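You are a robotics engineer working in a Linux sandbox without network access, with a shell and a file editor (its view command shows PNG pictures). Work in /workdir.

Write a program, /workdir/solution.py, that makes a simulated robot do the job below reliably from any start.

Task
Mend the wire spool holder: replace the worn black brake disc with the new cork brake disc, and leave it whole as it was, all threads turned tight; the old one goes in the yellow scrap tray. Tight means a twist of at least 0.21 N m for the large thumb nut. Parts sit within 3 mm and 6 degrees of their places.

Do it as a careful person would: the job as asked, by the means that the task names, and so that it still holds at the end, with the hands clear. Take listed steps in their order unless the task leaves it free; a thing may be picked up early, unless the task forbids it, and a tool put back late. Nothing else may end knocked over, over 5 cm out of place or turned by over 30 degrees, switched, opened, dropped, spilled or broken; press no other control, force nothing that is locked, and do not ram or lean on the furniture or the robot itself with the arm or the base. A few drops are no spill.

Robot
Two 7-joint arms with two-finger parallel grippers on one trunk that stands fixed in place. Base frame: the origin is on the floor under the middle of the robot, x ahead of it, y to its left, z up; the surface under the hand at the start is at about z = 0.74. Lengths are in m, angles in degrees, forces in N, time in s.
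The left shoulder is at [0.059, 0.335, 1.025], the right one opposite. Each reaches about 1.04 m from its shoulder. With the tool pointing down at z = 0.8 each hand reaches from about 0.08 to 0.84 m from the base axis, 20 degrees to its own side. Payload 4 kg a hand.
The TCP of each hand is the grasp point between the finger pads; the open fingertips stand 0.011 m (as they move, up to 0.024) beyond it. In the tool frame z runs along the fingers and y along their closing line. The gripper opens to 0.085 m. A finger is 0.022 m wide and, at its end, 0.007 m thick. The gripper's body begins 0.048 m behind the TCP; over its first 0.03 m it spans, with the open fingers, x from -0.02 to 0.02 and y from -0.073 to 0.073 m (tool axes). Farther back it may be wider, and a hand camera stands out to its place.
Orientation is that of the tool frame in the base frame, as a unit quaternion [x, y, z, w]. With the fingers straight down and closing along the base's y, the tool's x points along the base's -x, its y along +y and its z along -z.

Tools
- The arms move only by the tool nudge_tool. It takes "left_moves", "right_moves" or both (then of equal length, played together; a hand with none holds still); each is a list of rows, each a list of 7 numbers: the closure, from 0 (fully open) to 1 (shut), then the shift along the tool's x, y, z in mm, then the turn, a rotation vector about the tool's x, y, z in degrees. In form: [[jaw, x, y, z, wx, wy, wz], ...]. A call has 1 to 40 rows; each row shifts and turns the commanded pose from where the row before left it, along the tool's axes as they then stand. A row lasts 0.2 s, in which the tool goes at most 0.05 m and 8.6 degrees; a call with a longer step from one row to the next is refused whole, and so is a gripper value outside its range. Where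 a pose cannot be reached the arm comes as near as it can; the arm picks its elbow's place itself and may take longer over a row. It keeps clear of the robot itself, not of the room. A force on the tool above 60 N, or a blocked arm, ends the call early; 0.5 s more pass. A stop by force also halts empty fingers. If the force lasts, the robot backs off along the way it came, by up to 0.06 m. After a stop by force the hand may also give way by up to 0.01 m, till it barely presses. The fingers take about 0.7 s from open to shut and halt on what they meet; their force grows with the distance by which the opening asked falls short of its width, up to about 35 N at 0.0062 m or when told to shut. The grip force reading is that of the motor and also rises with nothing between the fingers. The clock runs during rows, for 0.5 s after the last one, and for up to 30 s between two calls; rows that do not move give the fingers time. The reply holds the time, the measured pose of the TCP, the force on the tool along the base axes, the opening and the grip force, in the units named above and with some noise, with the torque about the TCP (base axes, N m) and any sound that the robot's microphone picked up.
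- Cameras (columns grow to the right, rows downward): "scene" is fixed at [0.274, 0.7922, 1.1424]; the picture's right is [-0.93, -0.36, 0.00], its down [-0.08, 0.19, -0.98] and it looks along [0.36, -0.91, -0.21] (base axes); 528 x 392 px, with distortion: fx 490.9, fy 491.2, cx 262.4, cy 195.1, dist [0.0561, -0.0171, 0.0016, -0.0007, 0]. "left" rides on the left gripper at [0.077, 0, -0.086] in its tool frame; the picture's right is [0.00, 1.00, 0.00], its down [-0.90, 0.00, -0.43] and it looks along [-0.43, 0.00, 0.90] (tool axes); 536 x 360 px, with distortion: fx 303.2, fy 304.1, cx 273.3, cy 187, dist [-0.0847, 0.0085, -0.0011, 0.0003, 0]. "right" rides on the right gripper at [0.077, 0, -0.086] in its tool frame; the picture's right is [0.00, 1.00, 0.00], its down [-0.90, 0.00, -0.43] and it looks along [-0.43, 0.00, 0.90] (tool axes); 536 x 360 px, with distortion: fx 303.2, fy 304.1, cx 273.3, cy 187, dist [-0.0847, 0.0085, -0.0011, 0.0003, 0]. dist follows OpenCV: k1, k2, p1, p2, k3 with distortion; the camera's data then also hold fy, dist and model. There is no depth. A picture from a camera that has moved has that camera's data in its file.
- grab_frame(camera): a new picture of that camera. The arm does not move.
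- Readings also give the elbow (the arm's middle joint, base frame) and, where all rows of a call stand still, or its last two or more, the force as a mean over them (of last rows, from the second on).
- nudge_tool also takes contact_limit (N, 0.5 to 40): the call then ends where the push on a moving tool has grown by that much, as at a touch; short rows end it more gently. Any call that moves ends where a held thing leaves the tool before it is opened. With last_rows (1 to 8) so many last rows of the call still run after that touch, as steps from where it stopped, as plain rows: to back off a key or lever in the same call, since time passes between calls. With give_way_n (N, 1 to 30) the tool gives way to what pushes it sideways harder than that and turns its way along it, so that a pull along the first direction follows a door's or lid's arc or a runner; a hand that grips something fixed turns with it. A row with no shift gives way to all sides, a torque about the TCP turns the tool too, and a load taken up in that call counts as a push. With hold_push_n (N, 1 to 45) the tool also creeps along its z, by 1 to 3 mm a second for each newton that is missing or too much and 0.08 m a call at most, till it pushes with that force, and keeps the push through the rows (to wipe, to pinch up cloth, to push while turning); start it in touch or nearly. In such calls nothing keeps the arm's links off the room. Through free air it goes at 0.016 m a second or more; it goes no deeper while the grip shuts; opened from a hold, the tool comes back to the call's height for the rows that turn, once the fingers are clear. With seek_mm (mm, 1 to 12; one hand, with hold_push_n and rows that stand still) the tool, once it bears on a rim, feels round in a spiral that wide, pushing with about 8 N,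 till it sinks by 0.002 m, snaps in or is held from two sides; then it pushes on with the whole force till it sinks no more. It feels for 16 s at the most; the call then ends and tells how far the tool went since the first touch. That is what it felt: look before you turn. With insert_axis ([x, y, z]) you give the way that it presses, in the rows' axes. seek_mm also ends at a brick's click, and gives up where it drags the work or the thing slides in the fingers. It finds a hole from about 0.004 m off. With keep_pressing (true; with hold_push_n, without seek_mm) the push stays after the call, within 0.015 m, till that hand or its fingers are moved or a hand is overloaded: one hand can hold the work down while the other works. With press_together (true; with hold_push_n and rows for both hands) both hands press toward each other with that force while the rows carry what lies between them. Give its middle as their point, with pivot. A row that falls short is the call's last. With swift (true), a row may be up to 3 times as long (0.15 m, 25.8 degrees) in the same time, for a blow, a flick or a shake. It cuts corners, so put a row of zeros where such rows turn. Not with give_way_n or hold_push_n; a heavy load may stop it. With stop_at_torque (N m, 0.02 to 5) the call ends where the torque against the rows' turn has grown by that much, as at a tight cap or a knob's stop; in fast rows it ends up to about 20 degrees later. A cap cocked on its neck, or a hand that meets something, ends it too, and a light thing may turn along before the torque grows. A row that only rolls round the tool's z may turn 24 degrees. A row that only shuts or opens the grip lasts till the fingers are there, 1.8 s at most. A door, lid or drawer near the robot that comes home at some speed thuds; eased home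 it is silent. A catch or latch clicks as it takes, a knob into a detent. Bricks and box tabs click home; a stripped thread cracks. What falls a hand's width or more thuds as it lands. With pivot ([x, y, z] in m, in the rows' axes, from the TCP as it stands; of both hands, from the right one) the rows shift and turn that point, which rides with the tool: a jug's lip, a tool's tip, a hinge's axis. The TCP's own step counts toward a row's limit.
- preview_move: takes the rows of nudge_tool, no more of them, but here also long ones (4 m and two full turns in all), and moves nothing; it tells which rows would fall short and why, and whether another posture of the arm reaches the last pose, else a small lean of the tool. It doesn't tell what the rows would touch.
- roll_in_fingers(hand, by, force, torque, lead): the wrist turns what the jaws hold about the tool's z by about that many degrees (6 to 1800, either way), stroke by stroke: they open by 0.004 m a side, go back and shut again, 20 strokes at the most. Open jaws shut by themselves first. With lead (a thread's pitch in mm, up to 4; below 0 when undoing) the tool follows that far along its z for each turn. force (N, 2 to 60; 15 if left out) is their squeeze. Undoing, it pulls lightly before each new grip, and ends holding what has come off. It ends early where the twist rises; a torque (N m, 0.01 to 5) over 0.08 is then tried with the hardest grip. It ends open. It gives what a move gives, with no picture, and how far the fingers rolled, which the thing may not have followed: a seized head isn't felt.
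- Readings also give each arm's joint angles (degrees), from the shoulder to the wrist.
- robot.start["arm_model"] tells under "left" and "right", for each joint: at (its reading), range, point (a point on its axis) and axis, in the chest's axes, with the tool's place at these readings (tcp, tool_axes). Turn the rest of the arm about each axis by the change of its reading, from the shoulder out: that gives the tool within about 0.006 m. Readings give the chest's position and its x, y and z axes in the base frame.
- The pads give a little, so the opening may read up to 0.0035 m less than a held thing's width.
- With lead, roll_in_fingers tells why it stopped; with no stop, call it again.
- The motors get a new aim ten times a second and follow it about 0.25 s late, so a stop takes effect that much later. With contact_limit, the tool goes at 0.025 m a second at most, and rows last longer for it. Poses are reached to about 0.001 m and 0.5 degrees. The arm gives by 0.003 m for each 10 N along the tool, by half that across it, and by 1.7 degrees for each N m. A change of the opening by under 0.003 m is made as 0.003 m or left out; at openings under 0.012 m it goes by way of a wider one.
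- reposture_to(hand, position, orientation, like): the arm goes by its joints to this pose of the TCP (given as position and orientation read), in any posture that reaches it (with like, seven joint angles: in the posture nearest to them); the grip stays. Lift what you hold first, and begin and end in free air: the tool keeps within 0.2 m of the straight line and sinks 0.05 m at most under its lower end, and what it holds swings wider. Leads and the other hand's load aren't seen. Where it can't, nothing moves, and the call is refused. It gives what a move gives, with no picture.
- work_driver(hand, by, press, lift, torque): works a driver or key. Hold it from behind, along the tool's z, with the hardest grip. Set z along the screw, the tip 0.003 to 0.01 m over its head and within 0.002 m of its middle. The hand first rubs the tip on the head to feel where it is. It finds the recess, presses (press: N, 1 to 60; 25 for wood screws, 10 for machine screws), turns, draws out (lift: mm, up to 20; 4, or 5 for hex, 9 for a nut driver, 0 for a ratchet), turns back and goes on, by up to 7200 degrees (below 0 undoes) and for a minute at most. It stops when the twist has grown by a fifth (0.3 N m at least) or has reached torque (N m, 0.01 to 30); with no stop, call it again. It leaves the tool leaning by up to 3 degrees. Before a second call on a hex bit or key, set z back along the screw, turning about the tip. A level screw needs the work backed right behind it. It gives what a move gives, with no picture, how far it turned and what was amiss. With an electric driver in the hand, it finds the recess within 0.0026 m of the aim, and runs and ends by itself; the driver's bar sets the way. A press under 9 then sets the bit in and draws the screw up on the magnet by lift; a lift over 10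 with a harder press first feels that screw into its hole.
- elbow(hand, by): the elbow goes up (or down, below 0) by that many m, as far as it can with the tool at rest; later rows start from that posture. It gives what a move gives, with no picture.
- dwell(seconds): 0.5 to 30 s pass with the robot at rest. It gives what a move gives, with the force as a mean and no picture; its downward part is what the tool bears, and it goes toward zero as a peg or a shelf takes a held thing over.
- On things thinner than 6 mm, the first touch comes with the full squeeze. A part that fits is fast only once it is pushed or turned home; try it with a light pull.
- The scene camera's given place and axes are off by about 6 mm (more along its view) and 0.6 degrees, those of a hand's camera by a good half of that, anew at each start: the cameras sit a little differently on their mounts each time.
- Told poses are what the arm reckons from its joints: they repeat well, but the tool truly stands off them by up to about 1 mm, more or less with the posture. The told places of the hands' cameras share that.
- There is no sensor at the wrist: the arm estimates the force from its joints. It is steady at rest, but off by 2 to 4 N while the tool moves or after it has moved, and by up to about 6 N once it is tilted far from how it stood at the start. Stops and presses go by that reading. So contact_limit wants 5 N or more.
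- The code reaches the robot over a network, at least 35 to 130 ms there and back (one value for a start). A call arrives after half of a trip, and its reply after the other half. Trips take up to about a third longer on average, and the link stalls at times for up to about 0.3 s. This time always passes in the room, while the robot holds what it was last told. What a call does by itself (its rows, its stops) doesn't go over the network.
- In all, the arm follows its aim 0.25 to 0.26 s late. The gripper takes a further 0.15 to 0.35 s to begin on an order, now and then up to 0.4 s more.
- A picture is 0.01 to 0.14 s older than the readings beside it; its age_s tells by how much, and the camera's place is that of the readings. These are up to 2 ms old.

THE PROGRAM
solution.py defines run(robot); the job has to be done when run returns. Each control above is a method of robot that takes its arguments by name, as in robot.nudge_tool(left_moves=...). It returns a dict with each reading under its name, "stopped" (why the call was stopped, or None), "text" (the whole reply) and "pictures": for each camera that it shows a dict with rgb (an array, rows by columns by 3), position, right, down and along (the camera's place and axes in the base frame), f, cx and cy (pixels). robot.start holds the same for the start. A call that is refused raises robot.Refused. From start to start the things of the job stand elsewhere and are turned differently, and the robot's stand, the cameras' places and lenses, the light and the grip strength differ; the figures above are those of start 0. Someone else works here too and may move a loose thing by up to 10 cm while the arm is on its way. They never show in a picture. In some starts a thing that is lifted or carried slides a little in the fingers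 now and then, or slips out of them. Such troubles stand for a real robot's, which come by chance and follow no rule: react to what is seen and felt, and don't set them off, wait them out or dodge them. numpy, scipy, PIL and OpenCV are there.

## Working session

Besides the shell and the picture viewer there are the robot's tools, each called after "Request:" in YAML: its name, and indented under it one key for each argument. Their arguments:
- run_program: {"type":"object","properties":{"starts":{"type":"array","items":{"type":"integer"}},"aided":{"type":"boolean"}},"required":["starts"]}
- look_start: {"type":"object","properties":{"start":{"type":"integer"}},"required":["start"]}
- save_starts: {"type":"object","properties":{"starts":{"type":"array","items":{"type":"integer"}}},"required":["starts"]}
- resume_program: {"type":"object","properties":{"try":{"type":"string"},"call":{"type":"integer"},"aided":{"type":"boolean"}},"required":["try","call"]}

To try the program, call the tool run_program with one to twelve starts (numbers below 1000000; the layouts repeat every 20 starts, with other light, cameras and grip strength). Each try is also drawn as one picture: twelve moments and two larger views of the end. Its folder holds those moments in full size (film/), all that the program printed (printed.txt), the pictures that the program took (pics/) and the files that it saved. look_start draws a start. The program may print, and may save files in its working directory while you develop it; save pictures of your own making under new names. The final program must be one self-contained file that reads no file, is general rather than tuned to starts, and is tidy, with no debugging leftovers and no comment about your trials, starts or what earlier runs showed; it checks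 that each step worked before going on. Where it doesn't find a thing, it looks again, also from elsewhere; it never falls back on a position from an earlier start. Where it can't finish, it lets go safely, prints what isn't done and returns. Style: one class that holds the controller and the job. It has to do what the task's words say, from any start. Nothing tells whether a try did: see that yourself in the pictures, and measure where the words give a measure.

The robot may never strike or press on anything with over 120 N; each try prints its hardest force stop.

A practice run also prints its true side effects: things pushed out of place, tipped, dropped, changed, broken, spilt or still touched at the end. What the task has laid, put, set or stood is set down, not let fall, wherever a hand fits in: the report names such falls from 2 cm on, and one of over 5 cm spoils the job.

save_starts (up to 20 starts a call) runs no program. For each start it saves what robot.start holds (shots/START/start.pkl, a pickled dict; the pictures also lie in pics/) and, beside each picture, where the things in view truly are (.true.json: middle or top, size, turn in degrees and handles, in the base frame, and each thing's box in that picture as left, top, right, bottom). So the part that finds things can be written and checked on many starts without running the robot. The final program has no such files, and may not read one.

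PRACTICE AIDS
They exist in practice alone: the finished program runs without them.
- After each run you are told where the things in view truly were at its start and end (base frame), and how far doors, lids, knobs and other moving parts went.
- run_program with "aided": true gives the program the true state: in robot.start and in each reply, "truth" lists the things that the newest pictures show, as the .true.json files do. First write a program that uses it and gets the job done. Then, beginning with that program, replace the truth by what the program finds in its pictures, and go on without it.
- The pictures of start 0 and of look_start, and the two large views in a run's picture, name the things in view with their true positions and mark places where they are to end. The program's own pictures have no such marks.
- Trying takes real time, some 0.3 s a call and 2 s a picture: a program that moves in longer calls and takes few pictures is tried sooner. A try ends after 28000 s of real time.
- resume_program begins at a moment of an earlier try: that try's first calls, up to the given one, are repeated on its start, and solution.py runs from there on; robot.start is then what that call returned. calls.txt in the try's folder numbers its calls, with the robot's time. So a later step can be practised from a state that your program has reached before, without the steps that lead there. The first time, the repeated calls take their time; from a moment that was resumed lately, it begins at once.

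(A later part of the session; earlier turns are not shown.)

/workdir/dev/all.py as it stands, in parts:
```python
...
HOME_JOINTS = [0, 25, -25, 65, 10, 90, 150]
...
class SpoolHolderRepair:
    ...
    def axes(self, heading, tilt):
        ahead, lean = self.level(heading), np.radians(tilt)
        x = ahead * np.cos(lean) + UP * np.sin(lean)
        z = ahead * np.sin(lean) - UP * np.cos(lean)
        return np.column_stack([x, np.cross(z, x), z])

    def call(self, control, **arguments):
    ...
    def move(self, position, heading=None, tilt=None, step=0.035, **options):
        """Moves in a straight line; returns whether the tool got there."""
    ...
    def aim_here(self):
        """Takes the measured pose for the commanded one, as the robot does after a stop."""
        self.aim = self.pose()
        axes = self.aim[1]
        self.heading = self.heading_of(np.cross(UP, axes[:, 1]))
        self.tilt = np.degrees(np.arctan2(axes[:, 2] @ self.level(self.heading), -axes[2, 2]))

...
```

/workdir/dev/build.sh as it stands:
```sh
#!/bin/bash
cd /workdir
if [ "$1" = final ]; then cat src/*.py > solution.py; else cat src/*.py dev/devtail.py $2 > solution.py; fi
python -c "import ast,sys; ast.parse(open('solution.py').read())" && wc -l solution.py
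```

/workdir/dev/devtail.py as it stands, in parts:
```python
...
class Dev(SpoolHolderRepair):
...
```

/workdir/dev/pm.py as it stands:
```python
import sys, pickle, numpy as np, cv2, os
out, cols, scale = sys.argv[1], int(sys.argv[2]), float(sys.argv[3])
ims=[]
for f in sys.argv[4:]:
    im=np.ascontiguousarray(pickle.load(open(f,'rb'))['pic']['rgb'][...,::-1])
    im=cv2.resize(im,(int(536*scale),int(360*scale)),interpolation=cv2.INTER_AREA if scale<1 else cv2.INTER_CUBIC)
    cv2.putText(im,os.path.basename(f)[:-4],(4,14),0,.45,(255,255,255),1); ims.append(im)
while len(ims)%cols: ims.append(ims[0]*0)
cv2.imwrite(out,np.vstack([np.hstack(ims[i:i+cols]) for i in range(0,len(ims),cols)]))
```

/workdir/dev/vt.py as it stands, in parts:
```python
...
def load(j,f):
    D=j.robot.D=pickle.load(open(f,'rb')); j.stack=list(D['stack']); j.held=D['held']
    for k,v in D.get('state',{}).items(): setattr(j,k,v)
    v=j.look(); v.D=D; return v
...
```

```bash
cd /workdir; python dev/pm.py /tmp/m.png 3 1 runs/013_start28/p029* runs/013_start28/p031* runs/013_start28/p032* runs/013_start34/p032* runs/013_start34/p035* runs/013_start34/p033* runs/013_start36/p029* runs/013_start36/p031* runs/013_start36/p030*; grep -n " -[0-9]*, -\?[0-9]*\] " runs/013_start34/log.txt | cut -c1-200 | head; grep -n -B12 -A60 "! put_on\|! take_off" runs/013_start34/log.txt | grep -v "LOOK" | cut -c1-230
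```

```text
246:  305.7 #154      . nudge_tool 5 [0.5788, 0.0084, 0.9527] F [1.6, 3.1, -2.2] w 0.0539 J [-26, 54, -69, 111, -74, -10, 128] 
247:  307.1 #155      . nudge_tool 4 [0.5786, 0.0087, 0.833] F [0.5, 2.4, -0.4] w 0.0539 J [-27, 80, -74, 114, -45, -28, 120] 
250:  311.6 #158     . nudge_tool 13 contact_limit=7.0 [0.5783, 0.0096, 0.7827] F [1.0, 0.6, 1.4] w 0.0539 J [-27, 88, -72, 113, -37, -29, 120] stopped in row 13 (left hand): the force on the tool cha
251:  312.8 #159     . nudge_tool 1 [0.5784, 0.0095, 0.783] F [0.8, 0.8, 3.9] w 0.0655 J [-27, 87, -72, 113, -38, -29, 120] 
252:  314.0 #160     . nudge_tool 3 [0.5777, 0.0089, 0.8698] F [1.2, 2.2, 1.7] w 0.0655 J [-27, 72, -74, 114, -52, -24, 120] 
259:  316.4 #163      . nudge_tool 2 [0.5782, 0.0089, 0.9099] F [1.3, 1.3, 0.9] w 0.0655 J [-27, 65, -73, 113, -60, -19, 122] 
440:  504.5 #289       . nudge_tool 5 [0.5786, 0.0098, 0.9142] F [1.2, 2.6, 2.3] w 0.0661 J [-25, 57, -65, 112, -45, -10, 102] 
441:  505.5 #290       . nudge_tool 2 [0.5782, 0.009, 0.8656] F [1.4, 2.5, 3.5] w 0.0661 J [-25, 67, -66, 113, -37, -17, 103] 
446:  508.9 #295      . nudge_tool 1 [0.5781, 0.0091, 0.8656] F [1.7, 2.6, 2.8] w 0.0661 J [-25, 67, -66, 113, -38, -17, 103] 
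447:  512.9 #296      . nudge_tool 17 contact_limit=7.0 [0.5783, 0.009, 0.7821] F [1.4, 1.9, 4.1] w 0.0661 J [-25, 82, -65, 112, -28, -24, 106] 
181-  248.3 #125     < fit_holder <at=[0.5826 0.1626 0.    ] yaw=-93.84 support=0.7027>  cpu 0.3
182-  248.3 #125     < spindle_tip [0.5827 0.1626 0.    ]  cpu 0.0
183-  248.3 #125    < look_at_holder view ERR [   0.7    1.6 -831. ] tilt 0 cpu 0.4
184-  248.3 #125    < find_on_spindle spool <at=[0.5826 0.1626 0.8312] axis=[0. 0. 1.] support=0.955> ERR [0.6 1.6 0.2] tilt 0 cpu 0.1
185-  249.6 #126    . nudge_tool 1 [0.5822, 0.1701, 0.9482] F [1.5, 1.6, 3.7] w 0.0655 J [-44, 86, -101, 85, 46, 65, 53] 
186-  254.8 #127    . nudge_tool 23 contact_limit=7.0 [0.5826, 0.1708, 0.8358] F [0.3, 1.6, 5.2] w 0.0655 J [-45, 96, -94, 87, 52, 60, 59] 
187-  255.8 #128    . nudge_tool 2 [0.5825, 0.1709, 0.8361] F [0.3, 1.7, 4.8] w 0.0655 J [-45, 96, -94, 87, 52, 60, 59] 
188-  256.8 #129    . nudge_tool 2 [0.5828, 0.1704, 0.8365] F [0.0, 1.8, 3.5] w 0.0655 J [-44, 96, -94, 87, 52, 60, 59] 
189-  258.4 #130    . nudge_tool 1 [0.5827, 0.1704, 0.8365] F [0.3, 1.7, 3.7] w 0.0539 J [-44, 96, -94, 87, 52, 60, 59] 
190-  258.4 #130    > lift_off
191-  261.3 #131     . nudge_tool 24 contact_limit=12.0 [0.5826, 0.1693, 0.8963] F [0.1, 2.5, 2.5] w 0.0435 J [-44, 91, -98, 87, 48, 62, 55] stopped in row 13 (left hand): the held thing left the tool; the commanded pose is now th
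192-  261.3 #131    ! lift_off the spool slipped out of the fingers
193:  261.3 #131   ! take_off the spool slipped out of the fingers
194-  261.3 #131   > recover
195-  262.8 #132    . nudge_tool 1 [0.5828, 0.1694, 0.8964] F [0.1, 2.8, 2.4] w 0.0444 J [-44, 91, -98, 87, 48, 62, 55] 
196-  265.6 #133    . nudge_tool 11 contact_limit=20.0 [0.5827, 0.1686, 0.9503] F [0.4, 2.8, 1.4] w 0.0444 J [-44, 86, -100, 85, 45, 64, 53] 
197-  265.6 #133    > go_home
198-  266.4 #134     . nudge_tool 1 [0.5825, 0.1686, 0.95] F [0.4, 2.6, 1.5] w 0.0444 J [-44, 86, -100, 85, 45, 64, 53] 
199-  268.1 #135     . nudge_tool 5 [0.5417, 0.1732, 1.1204] F [0.8, 2.3, 2.0] w 0.0444 J [-45, 71, -112, 80, 35, 74, 45] 
200-  274.1 #136     . reposture_to 0 [0.48, 0.1805, 1.0898] F [0.4, -0.2, -0.2] w 0.0444 J [-4, 22, -35, 75, 12, 86, 150] 
202-  275.2 #138     < fit_holder <at=[0.5822 0.162  0.    ] yaw=-93.38 support=0.6051>  cpu 0.2
203-  275.2 #138     < fit_holder <at=[0.5821 0.162  0.    ] yaw=2.599 support=0.3817>  cpu 0.3
204-  275.2 #138     < fit_holder <at=[0.582  0.1622 0.    ] yaw=85.73 support=0.4731>  cpu 0.2
205-  275.2 #138     < fit_holder <at=[0.5822 0.1619 0.    ] yaw=174.3 support=0.3765>  cpu 0.2
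206-  275.2 #138    < find_holder <at=[0.5822 0.162  0.    ] yaw=-93.38 support=0.6051>  cpu 1.0
207-  275.2 #138    < find_tray <at=[0.7618 0.1165 0.    ] yaw=-51.34 half=[0.0605 0.0493] area=2024> ERR [  -3.2    1.5 -756. ] tilt None cpu 0.0
208-  275.2 #138    < find_part nut <at=[0.5819 0.3152 0.759 ] axis=[0. 0. 1.] support=0.9176> ERR [-0.1  1.2  0. ] tilt 0 cpu 0.0
209-  275.2 #138    < find_part cork disc <at=[0.6993 0.2593 0.756 ] axis=[0. 0. 1.] support=0.9545> ERR [0.3 1.3 0. ] tilt 0 cpu 0.0
210-  275.2 #138    < find_part collar <at=[0.5327 0.3881 0.759 ] axis=[0. 0. 1.] support=0.7422> ERR [-0.3  2.1  0. ] tilt 0 cpu 0.0
211-  275.2 #138    < find_part spring <at=[ 0.5092 -0.0454  0.763 ] axis=[0. 0. 1.] support=0.5567> ERR [-0.8  1.6  0. ] tilt 0 cpu 0.0
212-  275.2 #138   > find_fallen spool
213-  275.2 #138    > look_at_holder 55
214-  275.2 #138     < heading_for -90  cpu 0.0
215-  275.2 #138     > travel [0.5822 0.1696 0.95  ] -90 55
216-  278.4 #139      . nudge_tool 4 [0.4793, 0.1809, 0.9495] F [1.1, 0.1, 1.0] w 0.0853 J [-3, 28, -34, 94, 17, 63, 145] 
217-  282.1 #140      . nudge_tool 15 [0.5821, 0.1703, 0.9504] F [0.2, 1.5, 2.4] w 0.0853 J [-28, 48, -31, 86, -37, 62, 116] 
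219-  283.1 #142     < fit_holder <at=[0.5831 0.1625 0.    ] yaw=-93.65 support=0.5667>  cpu 0.2
220-  283.1 #142     < spindle_tip [0.583  0.1629 0.    ]  cpu 0.0
221-  283.1 #142    < look_at_holder view ERR [   1.     1.9 -831. ] tilt 0 cpu 0.3
222-  283.1 #142    < find_on_spindle spool <at=[0.5827 0.1627 0.8313] axis=[0. 0. 1.] support=0.8919> ERR [0.7 1.7 0.3] tilt 0 cpu 0.1
223-  283.1 #142   > take_off
224-  283.1 #142    > look_at_holder 55
225-  283.1 #142     < heading_for -90  cpu 0.0
226-  283.1 #142     > travel [0.583  0.1705 0.95  ] -90 55
227-  284.9 #143      . nudge_tool 1 [0.583, 0.1706, 0.9501] F [0.2, 1.5, 2.5] w 0.0664 J [-28, 48, -31, 86, -37, 62, 116] 
229-  286.0 #145     < fit_holder <at=[0.5827 0.1627 0.    ] yaw=-93.57 support=0.7265>  cpu 0.3
230-  286.0 #145     < spindle_tip [0.5829 0.1629 0.    ]  cpu 0.0
231-  286.0 #145    < look_at_holder view ERR [   0.9    1.9 -831. ] tilt 0 cpu 0.4
232-  286.0 #145    < find_on_spindle spool <at=[0.5826 0.1627 0.8313] axis=[0. 0. 1.] support=0.9099> ERR [0.6 1.7 0.3] tilt 0 cpu 0.1
233-  287.3 #146    . nudge_tool 1 [0.583, 0.1706, 0.9502] F [0.0, 1.4, 2.6] w 0.0664 J [-28, 48, -31, 86, -37, 62, 116] 
234-  292.7 #147    . nudge_tool 23 contact_limit=7.0 [0.5826, 0.1713, 0.8377] F [0.9, 1.4, 4.6] w 0.0664 J [-28, 60, -31, 88, -36, 52, 125] 
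235-  293.7 #148    . nudge_tool 2 [0.5825, 0.1712, 0.8367] F [0.9, 1.5, 4.6] w 0.0664 J [-28, 60, -31, 88, -36, 52, 125] 
236-  294.7 #149    . nudge_tool 2 [0.5831, 0.1704, 0.8366] F [0.4, 1.4, 4.0] w 0.0664 J [-28, 60, -31, 88, -36, 52, 125] 
237-  296.4 #150    . nudge_tool 1 [0.5828, 0.1705, 0.8361] F [0.8, 1.5, 4.5] w 0.0539 J [-28, 60, -31, 88, -36, 52, 125] 
238-  296.4 #150    > lift_off
239-  301.8 #151     . nudge_tool 24 contact_limit=12.0 [0.5831, 0.17, 0.9539] F [0.6, 2.7, -3.1] w 0.0539 J [-28, 48, -31, 85, -36, 62, 115] 
241-  302.9 #153     < check_hold [-0.0003 -0.0005  0.    ] ERR [0.9 1.8 0.4] tilt 0 cpu 0.1
242-  302.9 #153   > park 55
243-  302.9 #153    < free_spot (<at=[0.582 0.002 0.778] axis=[0. 0. 1.]>,-60)  cpu 0.2
244-  302.9 #153    > set_down [0.582 0.002 0.778] 0.752 -60 55
245-  302.9 #153     > travel [0.5781 0.0091 0.8332] -60 55
246-  305.7 #154      . nudge_tool 5 [0.5788, 0.0084, 0.9527] F [1.6, 3.1, -2.2] w 0.0539 J [-26, 54, -69, 111, -74, -10, 128] 
247-  307.1 #155      . nudge_tool 4 [0.5786, 0.0087, 0.833] F [0.5, 2.4, -0.4] w 0.0539 J [-27, 80, -74, 114, -45, -28, 120] 
249-  308.2 #157     < check_hold [0.0008 0.0007 0.    ] ERR [ 1.1  1.3 -0.2] tilt 0 cpu 0.1
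250-  311.6 #158     . nudge_tool 13 contact_limit=7.0 [0.5783, 0.0096, 0.7827] F [1.0, 0.6, 1.4] w 0.0539 J [-27, 88, -72, 113, -37, -29, 120] stopped in row 13 (left hand): the force on the tool changed by as much as was asked; 
251-  312.8 #159     . nudge_tool 1 [0.5784, 0.0095, 0.783] F [0.8, 0.8, 3.9] w 0.0655 J [-27, 87, -72, 113, -38, -29, 120] 
252-  314.0 #160     . nudge_tool 3 [0.5777, 0.0089, 0.8698] F [1.2, 2.2, 1.7] w 0.0655 J [-27, 72, -74, 114, -52, -24, 120] 
```

View /tmp/m.png

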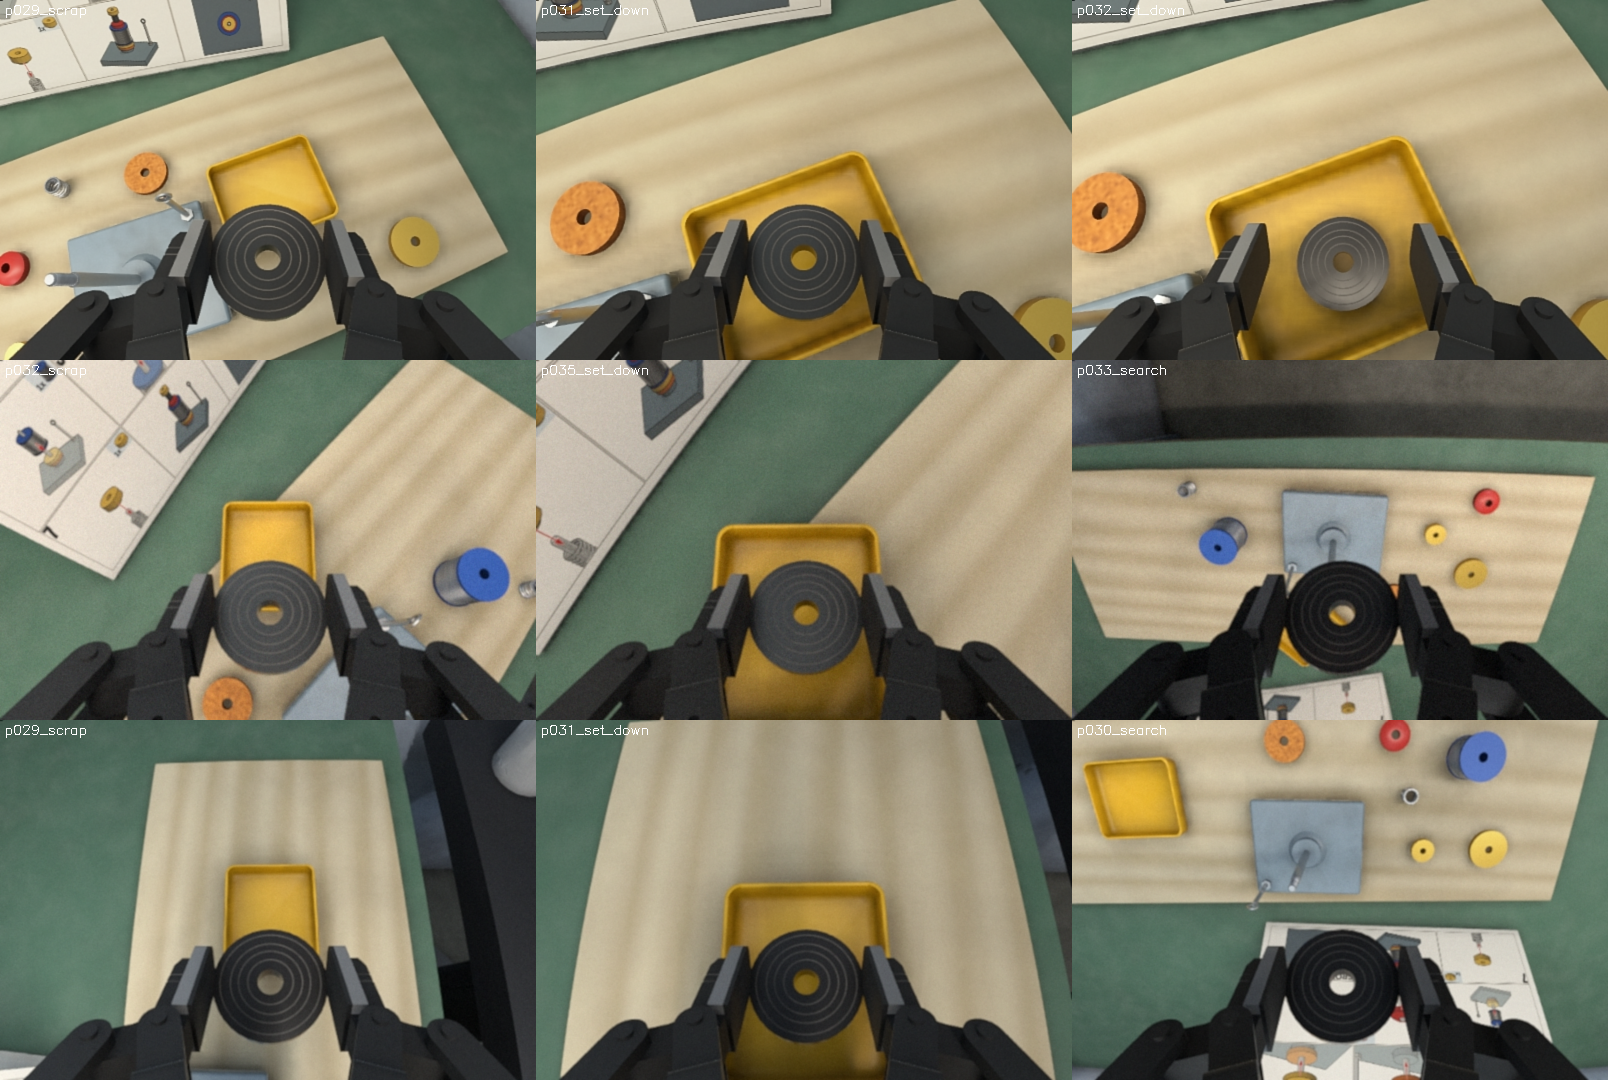

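```bash
cd /workdir; python - <<'EOF'
import pickle
for s in range(24):
    d=pickle.load(open(f'/workdir/shots/{s}/start.pkl','rb'))
    print(s,d['left_joint angles'],d['left_position'],d['right_position'],d['chest position'])
EOF
cat > /tmp/x.py <<'EOF'


def run(robot):
    j = Dev(robot); j.aim_here()
    def show(tag): print(tag, j.reading['clock'], [round(a) for a in j.reading['left_joint angles']], j.reading['left_elbow'], j.reading['left_position'], (j.reading.get('stopped') or '')[:100])
    def tr(tag, f):
        try: f()
        except RuntimeError as e: print(tag, e)
        show(tag)
    j.jaw = 1.0
    show('start')
    def rp(p, h, t, like): j.call('reposture_to', hand='left', position=p, like=like, orientation=Rotation.from_matrix(j.axes(h, t)).as_quat().tolist()); j.aim_here()
    def untangle():
        tr('move', lambda: j.move([0.57, 0.2, 1.07], -15., 50.))
        tr('elbow', lambda: j.call('elbow', hand='left', by=0.3))
        tr('rep', lambda: rp([0.56, 0.2, 1.02], -15., 35., [15, 10, 0, 122, 0, 20, 0]))
        tr('move', lambda: j.move([0.48, 0.18, 0.97], -90., 0.))
    untangle()
    tr('move', lambda: j.move([0.57, 0.2, 1.0], -15., 60.))
    tr('rep', lambda: rp([0.57, 0.2, 1.0], -15., 60., [15, 10, 0, 122, 170, 20, 170]))
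    tr('move', lambda: j.move([0.5, 0.1, 0.97], -90., 55.))
    tr('move', lambda: j.move([0.48, 0.18, 0.97], -90., 0.))
    untangle()
EOF
dev/build.sh dev /tmp/x.py
```

```text
0 [-7.3, 11.9, -35.9, 78.7, 7.0, 91.6, 152.1] [0.4168, 0.195, 1.1374] [0.3664, -0.0869, 1.1839] [0.0002, -0.0, 1.0248]
1 [-6.8, 11.2, -33.4, 85.5, 6.2, 85.1, 153.4] [0.414, 0.1998, 1.1027] [0.4309, -0.1597, 1.1478] [-0.0, 0.0001, 1.0246]
2 [27.3, 3.8, -4.9, 74.4, 0.3, 101.9, 147.9] [0.3438, 0.153, 1.2] [0.3489, -0.1402, 1.1842] [-0.0, 0.0001, 1.0248]
3 [-7.5, 15.9, -42.4, 78.2, 10.6, 89.9, 146.2] [0.4269, 0.171, 1.122] [0.3613, -0.1058, 1.1632] [-0.0002, 0.0, 1.0248]
4 [30.9, 3.9, -1.5, 76.9, 0.1, 99.2, 147.6] [0.3454, 0.1486, 1.1851] [0.42, -0.1879, 1.1262] [0.0001, -0.0001, 1.0247]
5 [5.9, 0.3, -3.8, 81.2, 0.0, 98.5, 170.3] [0.3676, 0.276, 1.1825] [0.3716, -0.0587, 1.1779] [0.0001, 0.0, 1.0251]
6 [-45.4, 18.5, -85.4, 74.1, 18.8, 103.6, 144.8] [0.3867, 0.2476, 1.1924] [0.4354, -0.1477, 1.1306] [-0.0001, -0.0001, 1.0248]
7 [118.7, -26.4, 89.3, 87.3, 26.5, 92.8, 151.8] [0.4315, 0.3304, 1.1128] [0.3752, -0.0254, 1.0708] [-0.0, -0.0001, 1.0247]
8 [-2.9, 8.8, -25.8, 82.3, 3.7, 89.8, 157.1] [0.4081, 0.2112, 1.1308] [0.4101, -0.2082, 1.141] [-0.0, -0.0001, 1.0248]
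9 [27.6, 2.9, -3.7, 75.8, 0.2, 101.3, 148.7] [0.3408, 0.1589, 1.197] [0.3649, -0.0906, 1.1585] [-0.0, -0.0001, 1.0247]
10 [20.4, 18.4, 42.7, 77.3, -12.3, 89.0, -159.0] [0.4865, 0.3953, 1.1069] [0.4486, -0.1012, 1.1087] [0.0001, 0.0001, 1.0249]
11 [32.6, 3.7, 0.3, 79.8, 0.0, 96.6, 147.7] [0.346, 0.1476, 1.171] [0.407, -0.2138, 1.1066] [-0.0001, -0.0001, 1.0248]
12 [-55.7, 29.2, -87.6, 88.1, 29.2, 90.5, 148.7] [0.4287, 0.3337, 1.0915] [0.37, -0.0648, 1.1861] [0.0002, 0.0001, 1.0246]
13 [-8.0, 11.5, -36.3, 74.1, 6.8, 96.5, 153.1] [0.4142, 0.2003, 1.1648] [0.3562, -0.1216, 1.1738] [0.0001, 0.0, 1.0247]
14 [-46.9, 15.9, -80.3, 83.7, 15.7, 93.3, 147.9] [0.3894, 0.2448, 1.1419] [0.4488, -0.101, 1.0706] [0.0001, -0.0001, 1.0248]
15 [-35.1, 19.6, -75.6, 81.8, 19.0, 92.9, 141.4] [0.4065, 0.2154, 1.1322] [0.4302, -0.1626, 1.1329] [0.0, 0.0001, 1.0247]
16 [32.8, 23.8, 67.1, 74.7, -22.0, 95.1, -149.7] [0.4859, 0.3962, 1.1239] [0.3714, -0.0613, 1.1444] [0.0, -0.0, 1.0249]
17 [-46.7, 13.3, -58.3, 81.0, 11.3, 91.8, 169.5] [0.4247, 0.338, 1.1372] [0.4553, -0.0637, 1.1083] [-0.0, -0.0, 1.0249]
18 [-9.7, 11.5, -37.8, 77.9, 7.0, 92.9, 152.7] [0.4136, 0.2003, 1.1451] [0.3648, -0.0924, 1.1525] [-0.0, 0.0002, 1.0246]
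19 [113.7, -18.6, 80.1, 93.0, 18.4, 90.5, 145.9] [0.3778, 0.2622, 1.12] [0.4452, -0.1139, 1.1137] [0.0, -0.0001, 1.0249]
20 [4.5, 2.3, -8.4, 85.6, 0.4, 92.1, 167.0] [0.3813, 0.2579, 1.1475] [0.432, -0.1586, 1.1377] [-0.0, 0.0003, 1.0247]
21 [26.9, -0.1, -1.8, 80.3, 0.0, 99.8, 151.3] [0.3301, 0.1806, 1.1897] [0.3685, -0.0745, 1.1695] [-0.0001, -0.0, 1.0249]
22 [-26.0, 13.0, -57.5, 75.8, 11.0, 96.9, 150.6] [0.4054, 0.2174, 1.1662] [0.4491, -0.1006, 1.0968] [-0.0001, 0.0001, 1.0249]
23 [7.3, 10.2, -16.9, 80.9, 2.9, 89.2, 155.9] [0.4179, 0.1924, 1.1264] [0.4451, -0.1169, 1.1368] [-0.0001, -0.0002, 1.0248]
1461 solution.py
```

Request:
resume_program:
  try: "013_start21"
  call: 198
  aided: true

```text
start 21: the program ran to its end; ended at 370 s after 12 calls; force stops 0; side effects: worn disc is still touched; picture: runs/015_start21/film.png
truly, at the start (base frame, m): spool holder foot middle [0.502, 0.091, 0.831], turned -115.0 degrees; cork brake disc middle [0.455, 0.331, 0.756], turned -7.0 degrees; brass carrier plate middle [0.502, 0.091, 0.8], turned -115.0 degrees; small blue spool middle [0.502, 0.091, 0.831], turned -115.0 degrees; red clamp collar middle [0.502, 0.091, 0.864], turned -115.0 degrees; brake spring middle [0.502, 0.091, 0.882], turned -115.0 degrees; large thumb nut middle [0.502, 0.091, 0.9], turned -115.0 degrees; worn black brake disc middle [0.502, 0.091, 0.792], turned -115.0 degrees; scrap tray top [0.506, -0.109, 0.756], turned -92.0 degrees; yellow scrap tray middle [0.506, -0.109, 0.764], turned -92.0 degrees
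truly, at the end (base frame, m): spool holder foot middle [0.502, 0.091, 0.831], turned -115.0 degrees; cork brake disc middle [0.455, 0.331, 0.756], turned -7.0 degrees; brass carrier plate middle [0.439, 0.241, 0.756], turned -116.0 degrees; small blue spool middle [0.559, 0.312, 0.778], turned -115.0 degrees; red clamp collar middle [0.582, 0.217, 0.759], turned -115.0 degrees; brake spring middle [0.63, 0.049, 0.763], turned -115.0 degrees; large thumb nut middle [0.389, 0.17, 0.759], turned 123.0 degrees; worn black brake disc middle [0.479, 0.19, 0.951], turned -130.0 degrees; scrap tray top [0.506, -0.109, 0.756], turned -92.0 degrees; spool holder board middle [0.513, 0.08, 0.746], turned -92.0 degrees; yellow scrap tray middle [0.506, -0.109, 0.764], turned -92.0 degrees; spool holder leaflet middle [0.834, 0.067, 0.873], turned -83.0 degrees
start 343.1 [153, -48, 67, 103, 74, 72, -51] [0.3388, 0.459, 1.312] [0.4917, 0.0218, 1.1196] 
move 345.6 [132, -52, 69, 121, 95, 67, -75] [0.2843, 0.569, 1.289] [0.5709, 0.1994, 1.0705] 
elbow 350.1 [131, -6, 116, 121, 26, 7, -22] [0.095, 0.3479, 1.4439] [0.5709, 0.1996, 1.0707] 
rep reposture_to was refused: it found no way there; nothing moved
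rep 350.1 [131, -6, 116, 121, 26, 7, -22] [0.095, 0.3479, 1.4439] [0.5709, 0.1996, 1.0707] 
move 353.4 [154, -41, 105, 94, 41, 77, 35] [0.311, 0.4361, 1.346] [0.4809, 0.1801, 0.9704] 
move 357.6 [164, -16, 151, 137, -4, -31, 11] [0.1748, 0.344, 1.4301] [0.5704, 0.1995, 1.0006] 
rep reposture_to was refused: it found no way there; nothing moved
rep 357.6 [164, -16, 151, 137, -4, -31, 11] [0.1748, 0.344, 1.4301] [0.5704, 0.1995, 1.0006] 
move 360.5 [133, -78, 82, 106, 43, 49, 42] [0.3462, 0.6251, 1.1171] [0.4985, 0.1005, 0.9704] 
move 362.7 [153, -46, 97, 94, 46, 82, 29] [0.333, 0.4549, 1.3199] [0.4794, 0.1806, 0.9704] 
move 365.9 [126, -7, 110, 122, 42, 7, -37] [0.097, 0.357, 1.443] [0.5694, 0.1997, 1.0698] 
elbow 366.7 [126, -7, 110, 122, 42, 8, -37] [0.098, 0.358, 1.4429] [0.5697, 0.1998, 1.0696] 
rep reposture_to was refused: it found no way there; nothing moved
rep 366.7 [126, -7, 110, 122, 42, 8, -37] [0.098, 0.358, 1.4429] [0.5697, 0.1998, 1.0696] 
move 370.0 [153, -47, 96, 94, 48, 82, 28] [0.3369, 0.4581, 1.315] [0.4792, 0.18, 0.9692]
```

```bash
cd /workdir; for r in 007_start7 008_start7 008_start19 008_start10; do echo $r; head -5 runs/$r/calls.txt; head -5 runs/$r/log.txt 2>/dev/null| cut -c1-250; head -8 runs/$r/printed.txt | cut -c1-250; done; grep -n "reposture" dev/*.py | cut -c1-220
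```

```text
007_start7
1 3.0 s nudge_tool
2 3.0 s grab_frame
3 6.2 s nudge_tool
4 9.5 s nudge_tool
5 9.6 s grab_frame
mv [0.5  0.5  1.15] e [-0.1 -0.1  0. ] 0.2 F [-0.3, -1.3, -0.3] w 0.0852  [138 -24 124  73  44  97  82] 3.0
mv [0.55 0.25 1.  ] e [-0.2 -0.1 -0.3] 0.3 F [-2.0, 0.3, -0.4] w 0.0852  [150 -46 104  80  45  87 136] 6.2
mv [ 0.55 -0.05  1.03] e [ 0.3 -0.3  0. ] 0.2 F [-1.4, -0.8, 4.2] w 0.0852  [ -1  36  -2  94 -69  73 127] 9.5
mv [0.55 0.25 1.  ] e [-0.5 -0.9  0.3] 0.3 F [-1.2, -0.5, -1.0] w 0.0852  [157 -35 127  80  28  78  59] 12.5
grip 0.65 0.0295 0.1 F [-1.2, 0.0, -0.2] 
mv [ 0.45 -0.3   1.15] e [-0.2 -1.3  0. ] 0.4 F [0.6, 1.6, 0.4] w 0.0852  [  4  10  10  77 -12  94  95] 16.7
mv [0.55 0.45 0.8 ] e [-0.1  0.2 -0.7] 0.0 F [-0.6, 0.1, 0.0] w 0.0295  [138 -51 136  94  43  53  72] 18.8
grip 0.01 0.0845 0.0 F [-1.7, -1.3, 0.8] 
008_start7
1 2.5 s nudge_tool
2 8.5 s reposture_to
3 10.3 s nudge_tool
4 10.3 s grab_frame
5 12.0 s nudge_tool
mv [ 0.32 -0.32  1.2 ] e [-0.8 -0.7  0.4] 0.3 F [0.0, 1.8, -0.2] w 0.0852  [ 17  -7  13  85   1 102 146] 2.5
[1.1, 25.0, -25.4, 63.2, 10.4, 93.7, 156.4] 8.5
mv [0.713 0.408 1.1  ] e [-74.4 -78.1   5.8] 4.0 F [-0.1, 0.5, -0.5] w 0.0852  [ -4  50 -21  20  16 118 176] 10.3
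mv [0.713 0.138 1.1  ] e [-76.1  94.8   4.9] 4.7 F [-0.9, 0.0, -1.4] w 0.0852  [  9  50  -1  18   0 117 170] 12.0
mv [0.683 0.308 0.94 ] e [-63.6  94.6   2.7] 4.5 F [-2.0, 0.1, -1.7] w 0.0852  [-35  58  -9  58 -41  93 129] 15.2
mv [0.683 0.298 0.96 ] e [-64.5  95.4   2.7] 4.6 F [0.5, 1.0, -0.1] w 0.0852  [ -1  35  11  74  -8  67 103] 17.4
mv [0.683 0.238 0.95 ] e [-64.   94.9   3. ] 4.6 F [-0.4, 0.1, -0.5] w 0.0852  [ 18  37  32  76 -21  68  16] 20.4
mv [0.683 0.238 0.95 ] e [-64.2  95.1   3.2] 4.5 F [-0.6, 0.4, -0.4] w 0.0852  [ 6 35 12 76 -8 66 96] 23.4
008_start19
1 2.7 s nudge_tool
2 8.4 s reposture_to
3 9.6 s nudge_tool
4 9.6 s grab_frame
5 12.3 s nudge_tool
mv [ 0.32 -0.32  1.2 ] e [0.4 0.5 0.4] 0.2 F [1.5, 2.2, 0.0] w 0.0853  [-14  -6 -13  84  -2 102 150] 2.7
[0.4, 25.1, -26.7, 63.2, 11.0, 93.8, 155.9] 8.4
mv [0.475 0.296 1.1  ] e [-0.3  0.6 -0.1] 0.3 F [-0.1, -1.2, 0.8] w 0.0853  [-12  24 -26  70   8  99 168] 9.6
mv [0.475 0.026 1.1  ] e [0.4 0.1 0.2] 0.4 F [-1.2, -2.1, -1.4] w 0.0853  [ 22  39 -28  46  11 106 136] 12.3
mv [0.445 0.196 0.94 ] e [-0.5 -0.4  0.5] 0.3 F [-2.7, -0.7, 1.0] w 0.0853  [-34  35 -24 113 -47  60 137] 16.3
mv [0.445 0.186 0.96 ] e [-1.2  0.6 -0.4] 0.2 F [0.8, -0.2, 0.1] w 0.0853  [ 18  19  -3 100   1  61  68] 19.1
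mv [0.445 0.126 0.95 ] e [-0.7  0.8 -0.3] 0.4 F [-0.3, -0.1, -0.2] w 0.0853  [ 37  23  13  97  -6  61 -22] 22.1
mv [0.445 0.126 0.95 ] e [-0.7  0.5 -0.6] 0.4 F [-1.0, -0.3, -0.8] w 0.0853  [23 23 -6 97  3 61 60] 25.1
008_start10
1 2.1 s nudge_tool
2 18.7 s reposture_to
3 20.6 s nudge_tool
4 20.8 s grab_frame
5 22.0 s nudge_tool
mv [ 0.32 -0.32  1.2 ] e [-0.4  0.1  0.2] 0.2 F [2.2, 0.5, -0.1] w 0.0852  [ -9  -6  -9  84  -1 102 150] 2.1
[-0.6, 25.6, -28.8, 63.1, 12.0, 94.1, 155.2] 18.7
mv [0.633 0.323 1.1  ] e [-11.1 -11.6   1.6] 1.4 F [-0.5, 0.7, -1.0] w 0.0852  [ -1  48 -13  24   9 117 176] 20.6
mv [0.633 0.053 1.1  ] e [-12.9 181.   -0.4] 1.8 F [-0.8, -0.5, -0.7] w 0.0852  [  8  49  -3  22   1 117 170] 22.0
mv [0.603 0.223 0.94 ] e [ -8.5 181.6  -0.9] 1.4 F [-2.9, 1.1, -2.9] w 0.0852  [-35  56  -7  63 -40  93 130] 25.4
mv [0.603 0.213 0.96 ] e [ -9.  180.9  -0.8] 1.7 F [0.8, 0.9, -0.9] w 0.0852  [ -2  34  10  76  -6  69 102] 27.7
mv [0.603 0.153 0.95 ] e [ -8.7 181.6   0.3] 2.0 F [0.8, 0.6, -1.1] w 0.0852  [ 18  36  32  79 -20  69  16] 30.9
mv [0.603 0.153 0.95 ] e [ -8.8 180.8  -0.4] 1.8 F [0.7, 0.9, -0.7] w 0.0852  [ 5 34 10 78 -6 67 96] 34.0
dev/all.py:257:        self.call("reposture_to", hand="left", position=[x, y, LOOKOUT_Z], like=HOME_JOINTS,
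dev/e1.py:23:    rep = b.take(robot.reposture_to(hand='left', position=[c[0], c[1]+0.08, 1.0], orientation=list(Rot.from_matrix(tool(-90, 55)).as_quat())))
dev/e3.py:9:    rep = b.take(robot.reposture_to(hand='left', position=[0.53, 0.2, 0.98], orientation=list(Rot.from_matrix(RV).as_quat()), like=[0, 33, -16, 70, 9, 77, 57])); b.sync()
dev/e6.py:5:    rep = b.take(robot.reposture_to(hand='left', position=[0.52, 0.2, 1.12], orientation=list(Rot.from_matrix(tool(180, 0)).as_quat()), like=[0, 25, -25, 65, 10, 90, 150])); b.sync()
dev/job1.py:146:        self.call('reposture_to', hand='left', position=[0.5, 0.2, 1.1], orientation=list(Rotation.from_matrix(self.axes(-180., 0.)).as_quat()), like=[0, 25, -25, 65, 10, 90, 150])
```

```bash
cd /workdir; tail -2 runs/013_start21/calls.txt; cat > /tmp/x.py <<'EOF'


def run(robot):
    j = Dev(robot); j.aim_here()
    def show(tag): print(tag, j.reading['clock'], [round(a) for a in j.reading['left_joint angles']], j.reading['left_elbow'], j.reading['left_position'], (j.reading.get('stopped') or '')[:100])
    def tr(tag, f):
        try: f()
        except RuntimeError as e: print(tag, e); return False
        show(tag); return True
    j.jaw = 1.0 if j.opening < 0.055 else 0.3
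    show('start')
    def rp(p, h, t, like): j.call('reposture_to', hand='left', position=p, orientation=Rotation.from_matrix(j.axes(h, t)).as_quat().tolist(), **({'like': like} if like else {})); j.aim_here()
    tr('move', lambda: j.move([0.48, 0.18, 1.09], -180., 0.))
    if tr('rep0', lambda: rp([0.48, 0.18, 1.09], -180., 0., HOME_JOINTS)): return
    tr('elbow', lambda: j.call('elbow', hand='left', by=0.3))
    if tr('rep1', lambda: rp([0.48, 0.18, 1.09], -180., 0., HOME_JOINTS)): return
    tr('move', lambda: j.move([0.38, 0.18, 1.15], -150., 0.))
    tr('elbow', lambda: j.call('elbow', hand='left', by=0.3))
    if tr('rep2', lambda: rp([0.48, 0.18, 1.09], -180., 0., HOME_JOINTS)): return
    tr('move', lambda: j.move([0.34, 0.18, 1.17], -150., 0.))
    tr('elbow', lambda: j.call('elbow', hand='left', by=0.3))
    if tr('rep3', lambda: rp([0.48, 0.18, 1.09], -180., 0., HOME_JOINTS)): return
    if tr('rep4', lambda: rp([0.48, 0.18, 1.09], -180., 0., None)): return
EOF
dev/build.sh dev /tmp/x.py
```

```text
234 385.9 s nudge_tool
235 394.0 s nudge_tool
1461 solution.py
```

Request:
resume_program:
  try: "013_start21"
  call: 198
  aided: true

```text
start 21: the program ran to its end; ended at 358 s after 11 calls; force stops 0; side effects: worn disc is still touched; picture: runs/016_start21/film.png
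truly, at the start (base frame, m): spool holder foot middle [0.502, 0.091, 0.831], turned -115.0 degrees; cork brake disc middle [0.455, 0.331, 0.756], turned -7.0 degrees; brass carrier plate middle [0.502, 0.091, 0.8], turned -115.0 degrees; small blue spool middle [0.502, 0.091, 0.831], turned -115.0 degrees; red clamp collar middle [0.502, 0.091, 0.864], turned -115.0 degrees; brake spring middle [0.502, 0.091, 0.882], turned -115.0 degrees; large thumb nut middle [0.502, 0.091, 0.9], turned -115.0 degrees; worn black brake disc middle [0.502, 0.091, 0.792], turned -115.0 degrees; scrap tray top [0.506, -0.109, 0.756], turned -92.0 degrees; yellow scrap tray middle [0.506, -0.109, 0.764], turned -92.0 degrees
truly, at the end (base frame, m): spool holder foot middle [0.502, 0.091, 0.831], turned -115.0 degrees; cork brake disc middle [0.455, 0.331, 0.756], turned -7.0 degrees; brass carrier plate middle [0.439, 0.241, 0.756], turned -116.0 degrees; small blue spool middle [0.559, 0.312, 0.778], turned -115.0 degrees; red clamp collar middle [0.582, 0.217, 0.759], turned -115.0 degrees; brake spring middle [0.63, 0.049, 0.763], turned -115.0 degrees; large thumb nut middle [0.389, 0.17, 0.759], turned 123.0 degrees; worn black brake disc middle [0.49, 0.18, 1.072], turned 140.0 degrees; scrap tray top [0.506, -0.109, 0.756], turned -92.0 degrees; spool holder board middle [0.513, 0.08, 0.746], turned -92.0 degrees; yellow scrap tray middle [0.506, -0.109, 0.764], turned -92.0 degrees
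start 343.1 [153, -48, 67, 103, 74, 72, -51] [0.3388, 0.459, 1.312] [0.4917, 0.0218, 1.1196] 
move 347.8 [155, -45, 84, 77, 46, 103, 121] [0.3323, 0.446, 1.325] [0.4801, 0.1802, 1.091] 
rep0 reposture_to was refused: it found no way there; nothing moved
elbow 350.7 [174, -20, 147, 77, 11, 86, 154] [0.2041, 0.3269, 1.4201] [0.4806, 0.1802, 1.091] 
rep1 reposture_to was refused: it found no way there; nothing moved
move 352.1 [155, -7, 126, 83, 6, 93, 122] [0.1091, 0.3359, 1.4431] [0.3806, 0.1808, 1.1511] 
elbow 353.1 [155, -7, 126, 83, 6, 93, 122] [0.1091, 0.3359, 1.4431] [0.3806, 0.1799, 1.1513] 
rep2 reposture_to was refused: it found no way there; nothing moved
move 354.1 [149, 1, 126, 84, -1, 97, 127] [0.0581, 0.3109, 1.445] [0.341, 0.1808, 1.171] 
elbow 355.0 [149, 1, 126, 84, -1, 97, 127] [0.0581, 0.3109, 1.445] [0.3408, 0.18, 1.1714] 
rep3 reposture_to was refused: it found no way there; nothing moved
rep4 357.5 [155, -34, 103, 78, 33, 94, 132] [0.2739, 0.4151, 1.3779] [0.4806, 0.1798, 1.0897]
```

Request:
resume_program:
  try: "013_start21"
  call: 235
  aided: true

```text
start 21: the program ran to its end; ended at 405 s after 2 calls; force stops 0; side effects: none; picture: runs/017_start21/film.png
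truly, at the start (base frame, m): spool holder foot middle [0.502, 0.091, 0.831], turned -115.0 degrees; cork brake disc middle [0.455, 0.331, 0.756], turned -7.0 degrees; brass carrier plate middle [0.502, 0.091, 0.8], turned -115.0 degrees; small blue spool middle [0.502, 0.091, 0.831], turned -115.0 degrees; red clamp collar middle [0.502, 0.091, 0.864], turned -115.0 degrees; brake spring middle [0.502, 0.091, 0.882], turned -115.0 degrees; large thumb nut middle [0.502, 0.091, 0.9], turned -115.0 degrees; worn black brake disc middle [0.502, 0.091, 0.792], turned -115.0 degrees; scrap tray top [0.506, -0.109, 0.756], turned -92.0 degrees; yellow scrap tray middle [0.506, -0.109, 0.764], turned -92.0 degrees
truly, at the end (base frame, m): spool holder foot middle [0.502, 0.091, 0.831], turned -115.0 degrees; cork brake disc middle [0.455, 0.331, 0.756], turned -7.0 degrees; brass carrier plate middle [0.439, 0.241, 0.756], turned -116.0 degrees; small blue spool middle [0.559, 0.312, 0.778], turned -115.0 degrees; red clamp collar middle [0.582, 0.217, 0.759], turned -115.0 degrees; brake spring middle [0.63, 0.049, 0.763], turned -115.0 degrees; large thumb nut middle [0.389, 0.17, 0.759], turned 123.0 degrees; worn black brake disc middle [0.484, 0.178, 0.776], turned -64.0 degrees; scrap tray top [0.506, -0.109, 0.756], turned -92.0 degrees; spool holder board middle [0.513, 0.08, 0.746], turned -92.0 degrees; yellow scrap tray middle [0.506, -0.109, 0.764], turned -92.0 degrees
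start 392.9 [130, -67, 63, 130, 86, 68, -52] [0.3148, 0.62, 1.192] [0.4787, 0.1809, 0.9805] 
move 397.6 [155, -46, 84, 78, 47, 103, 120] [0.3333, 0.447, 1.323] [0.4797, 0.1795, 1.0902] 
rep0 405.4 [-2, 22, -34, 75, 12, 87, 150] [0.214, 0.3429, 1.4159] [0.4806, 0.1799, 1.0903]
```

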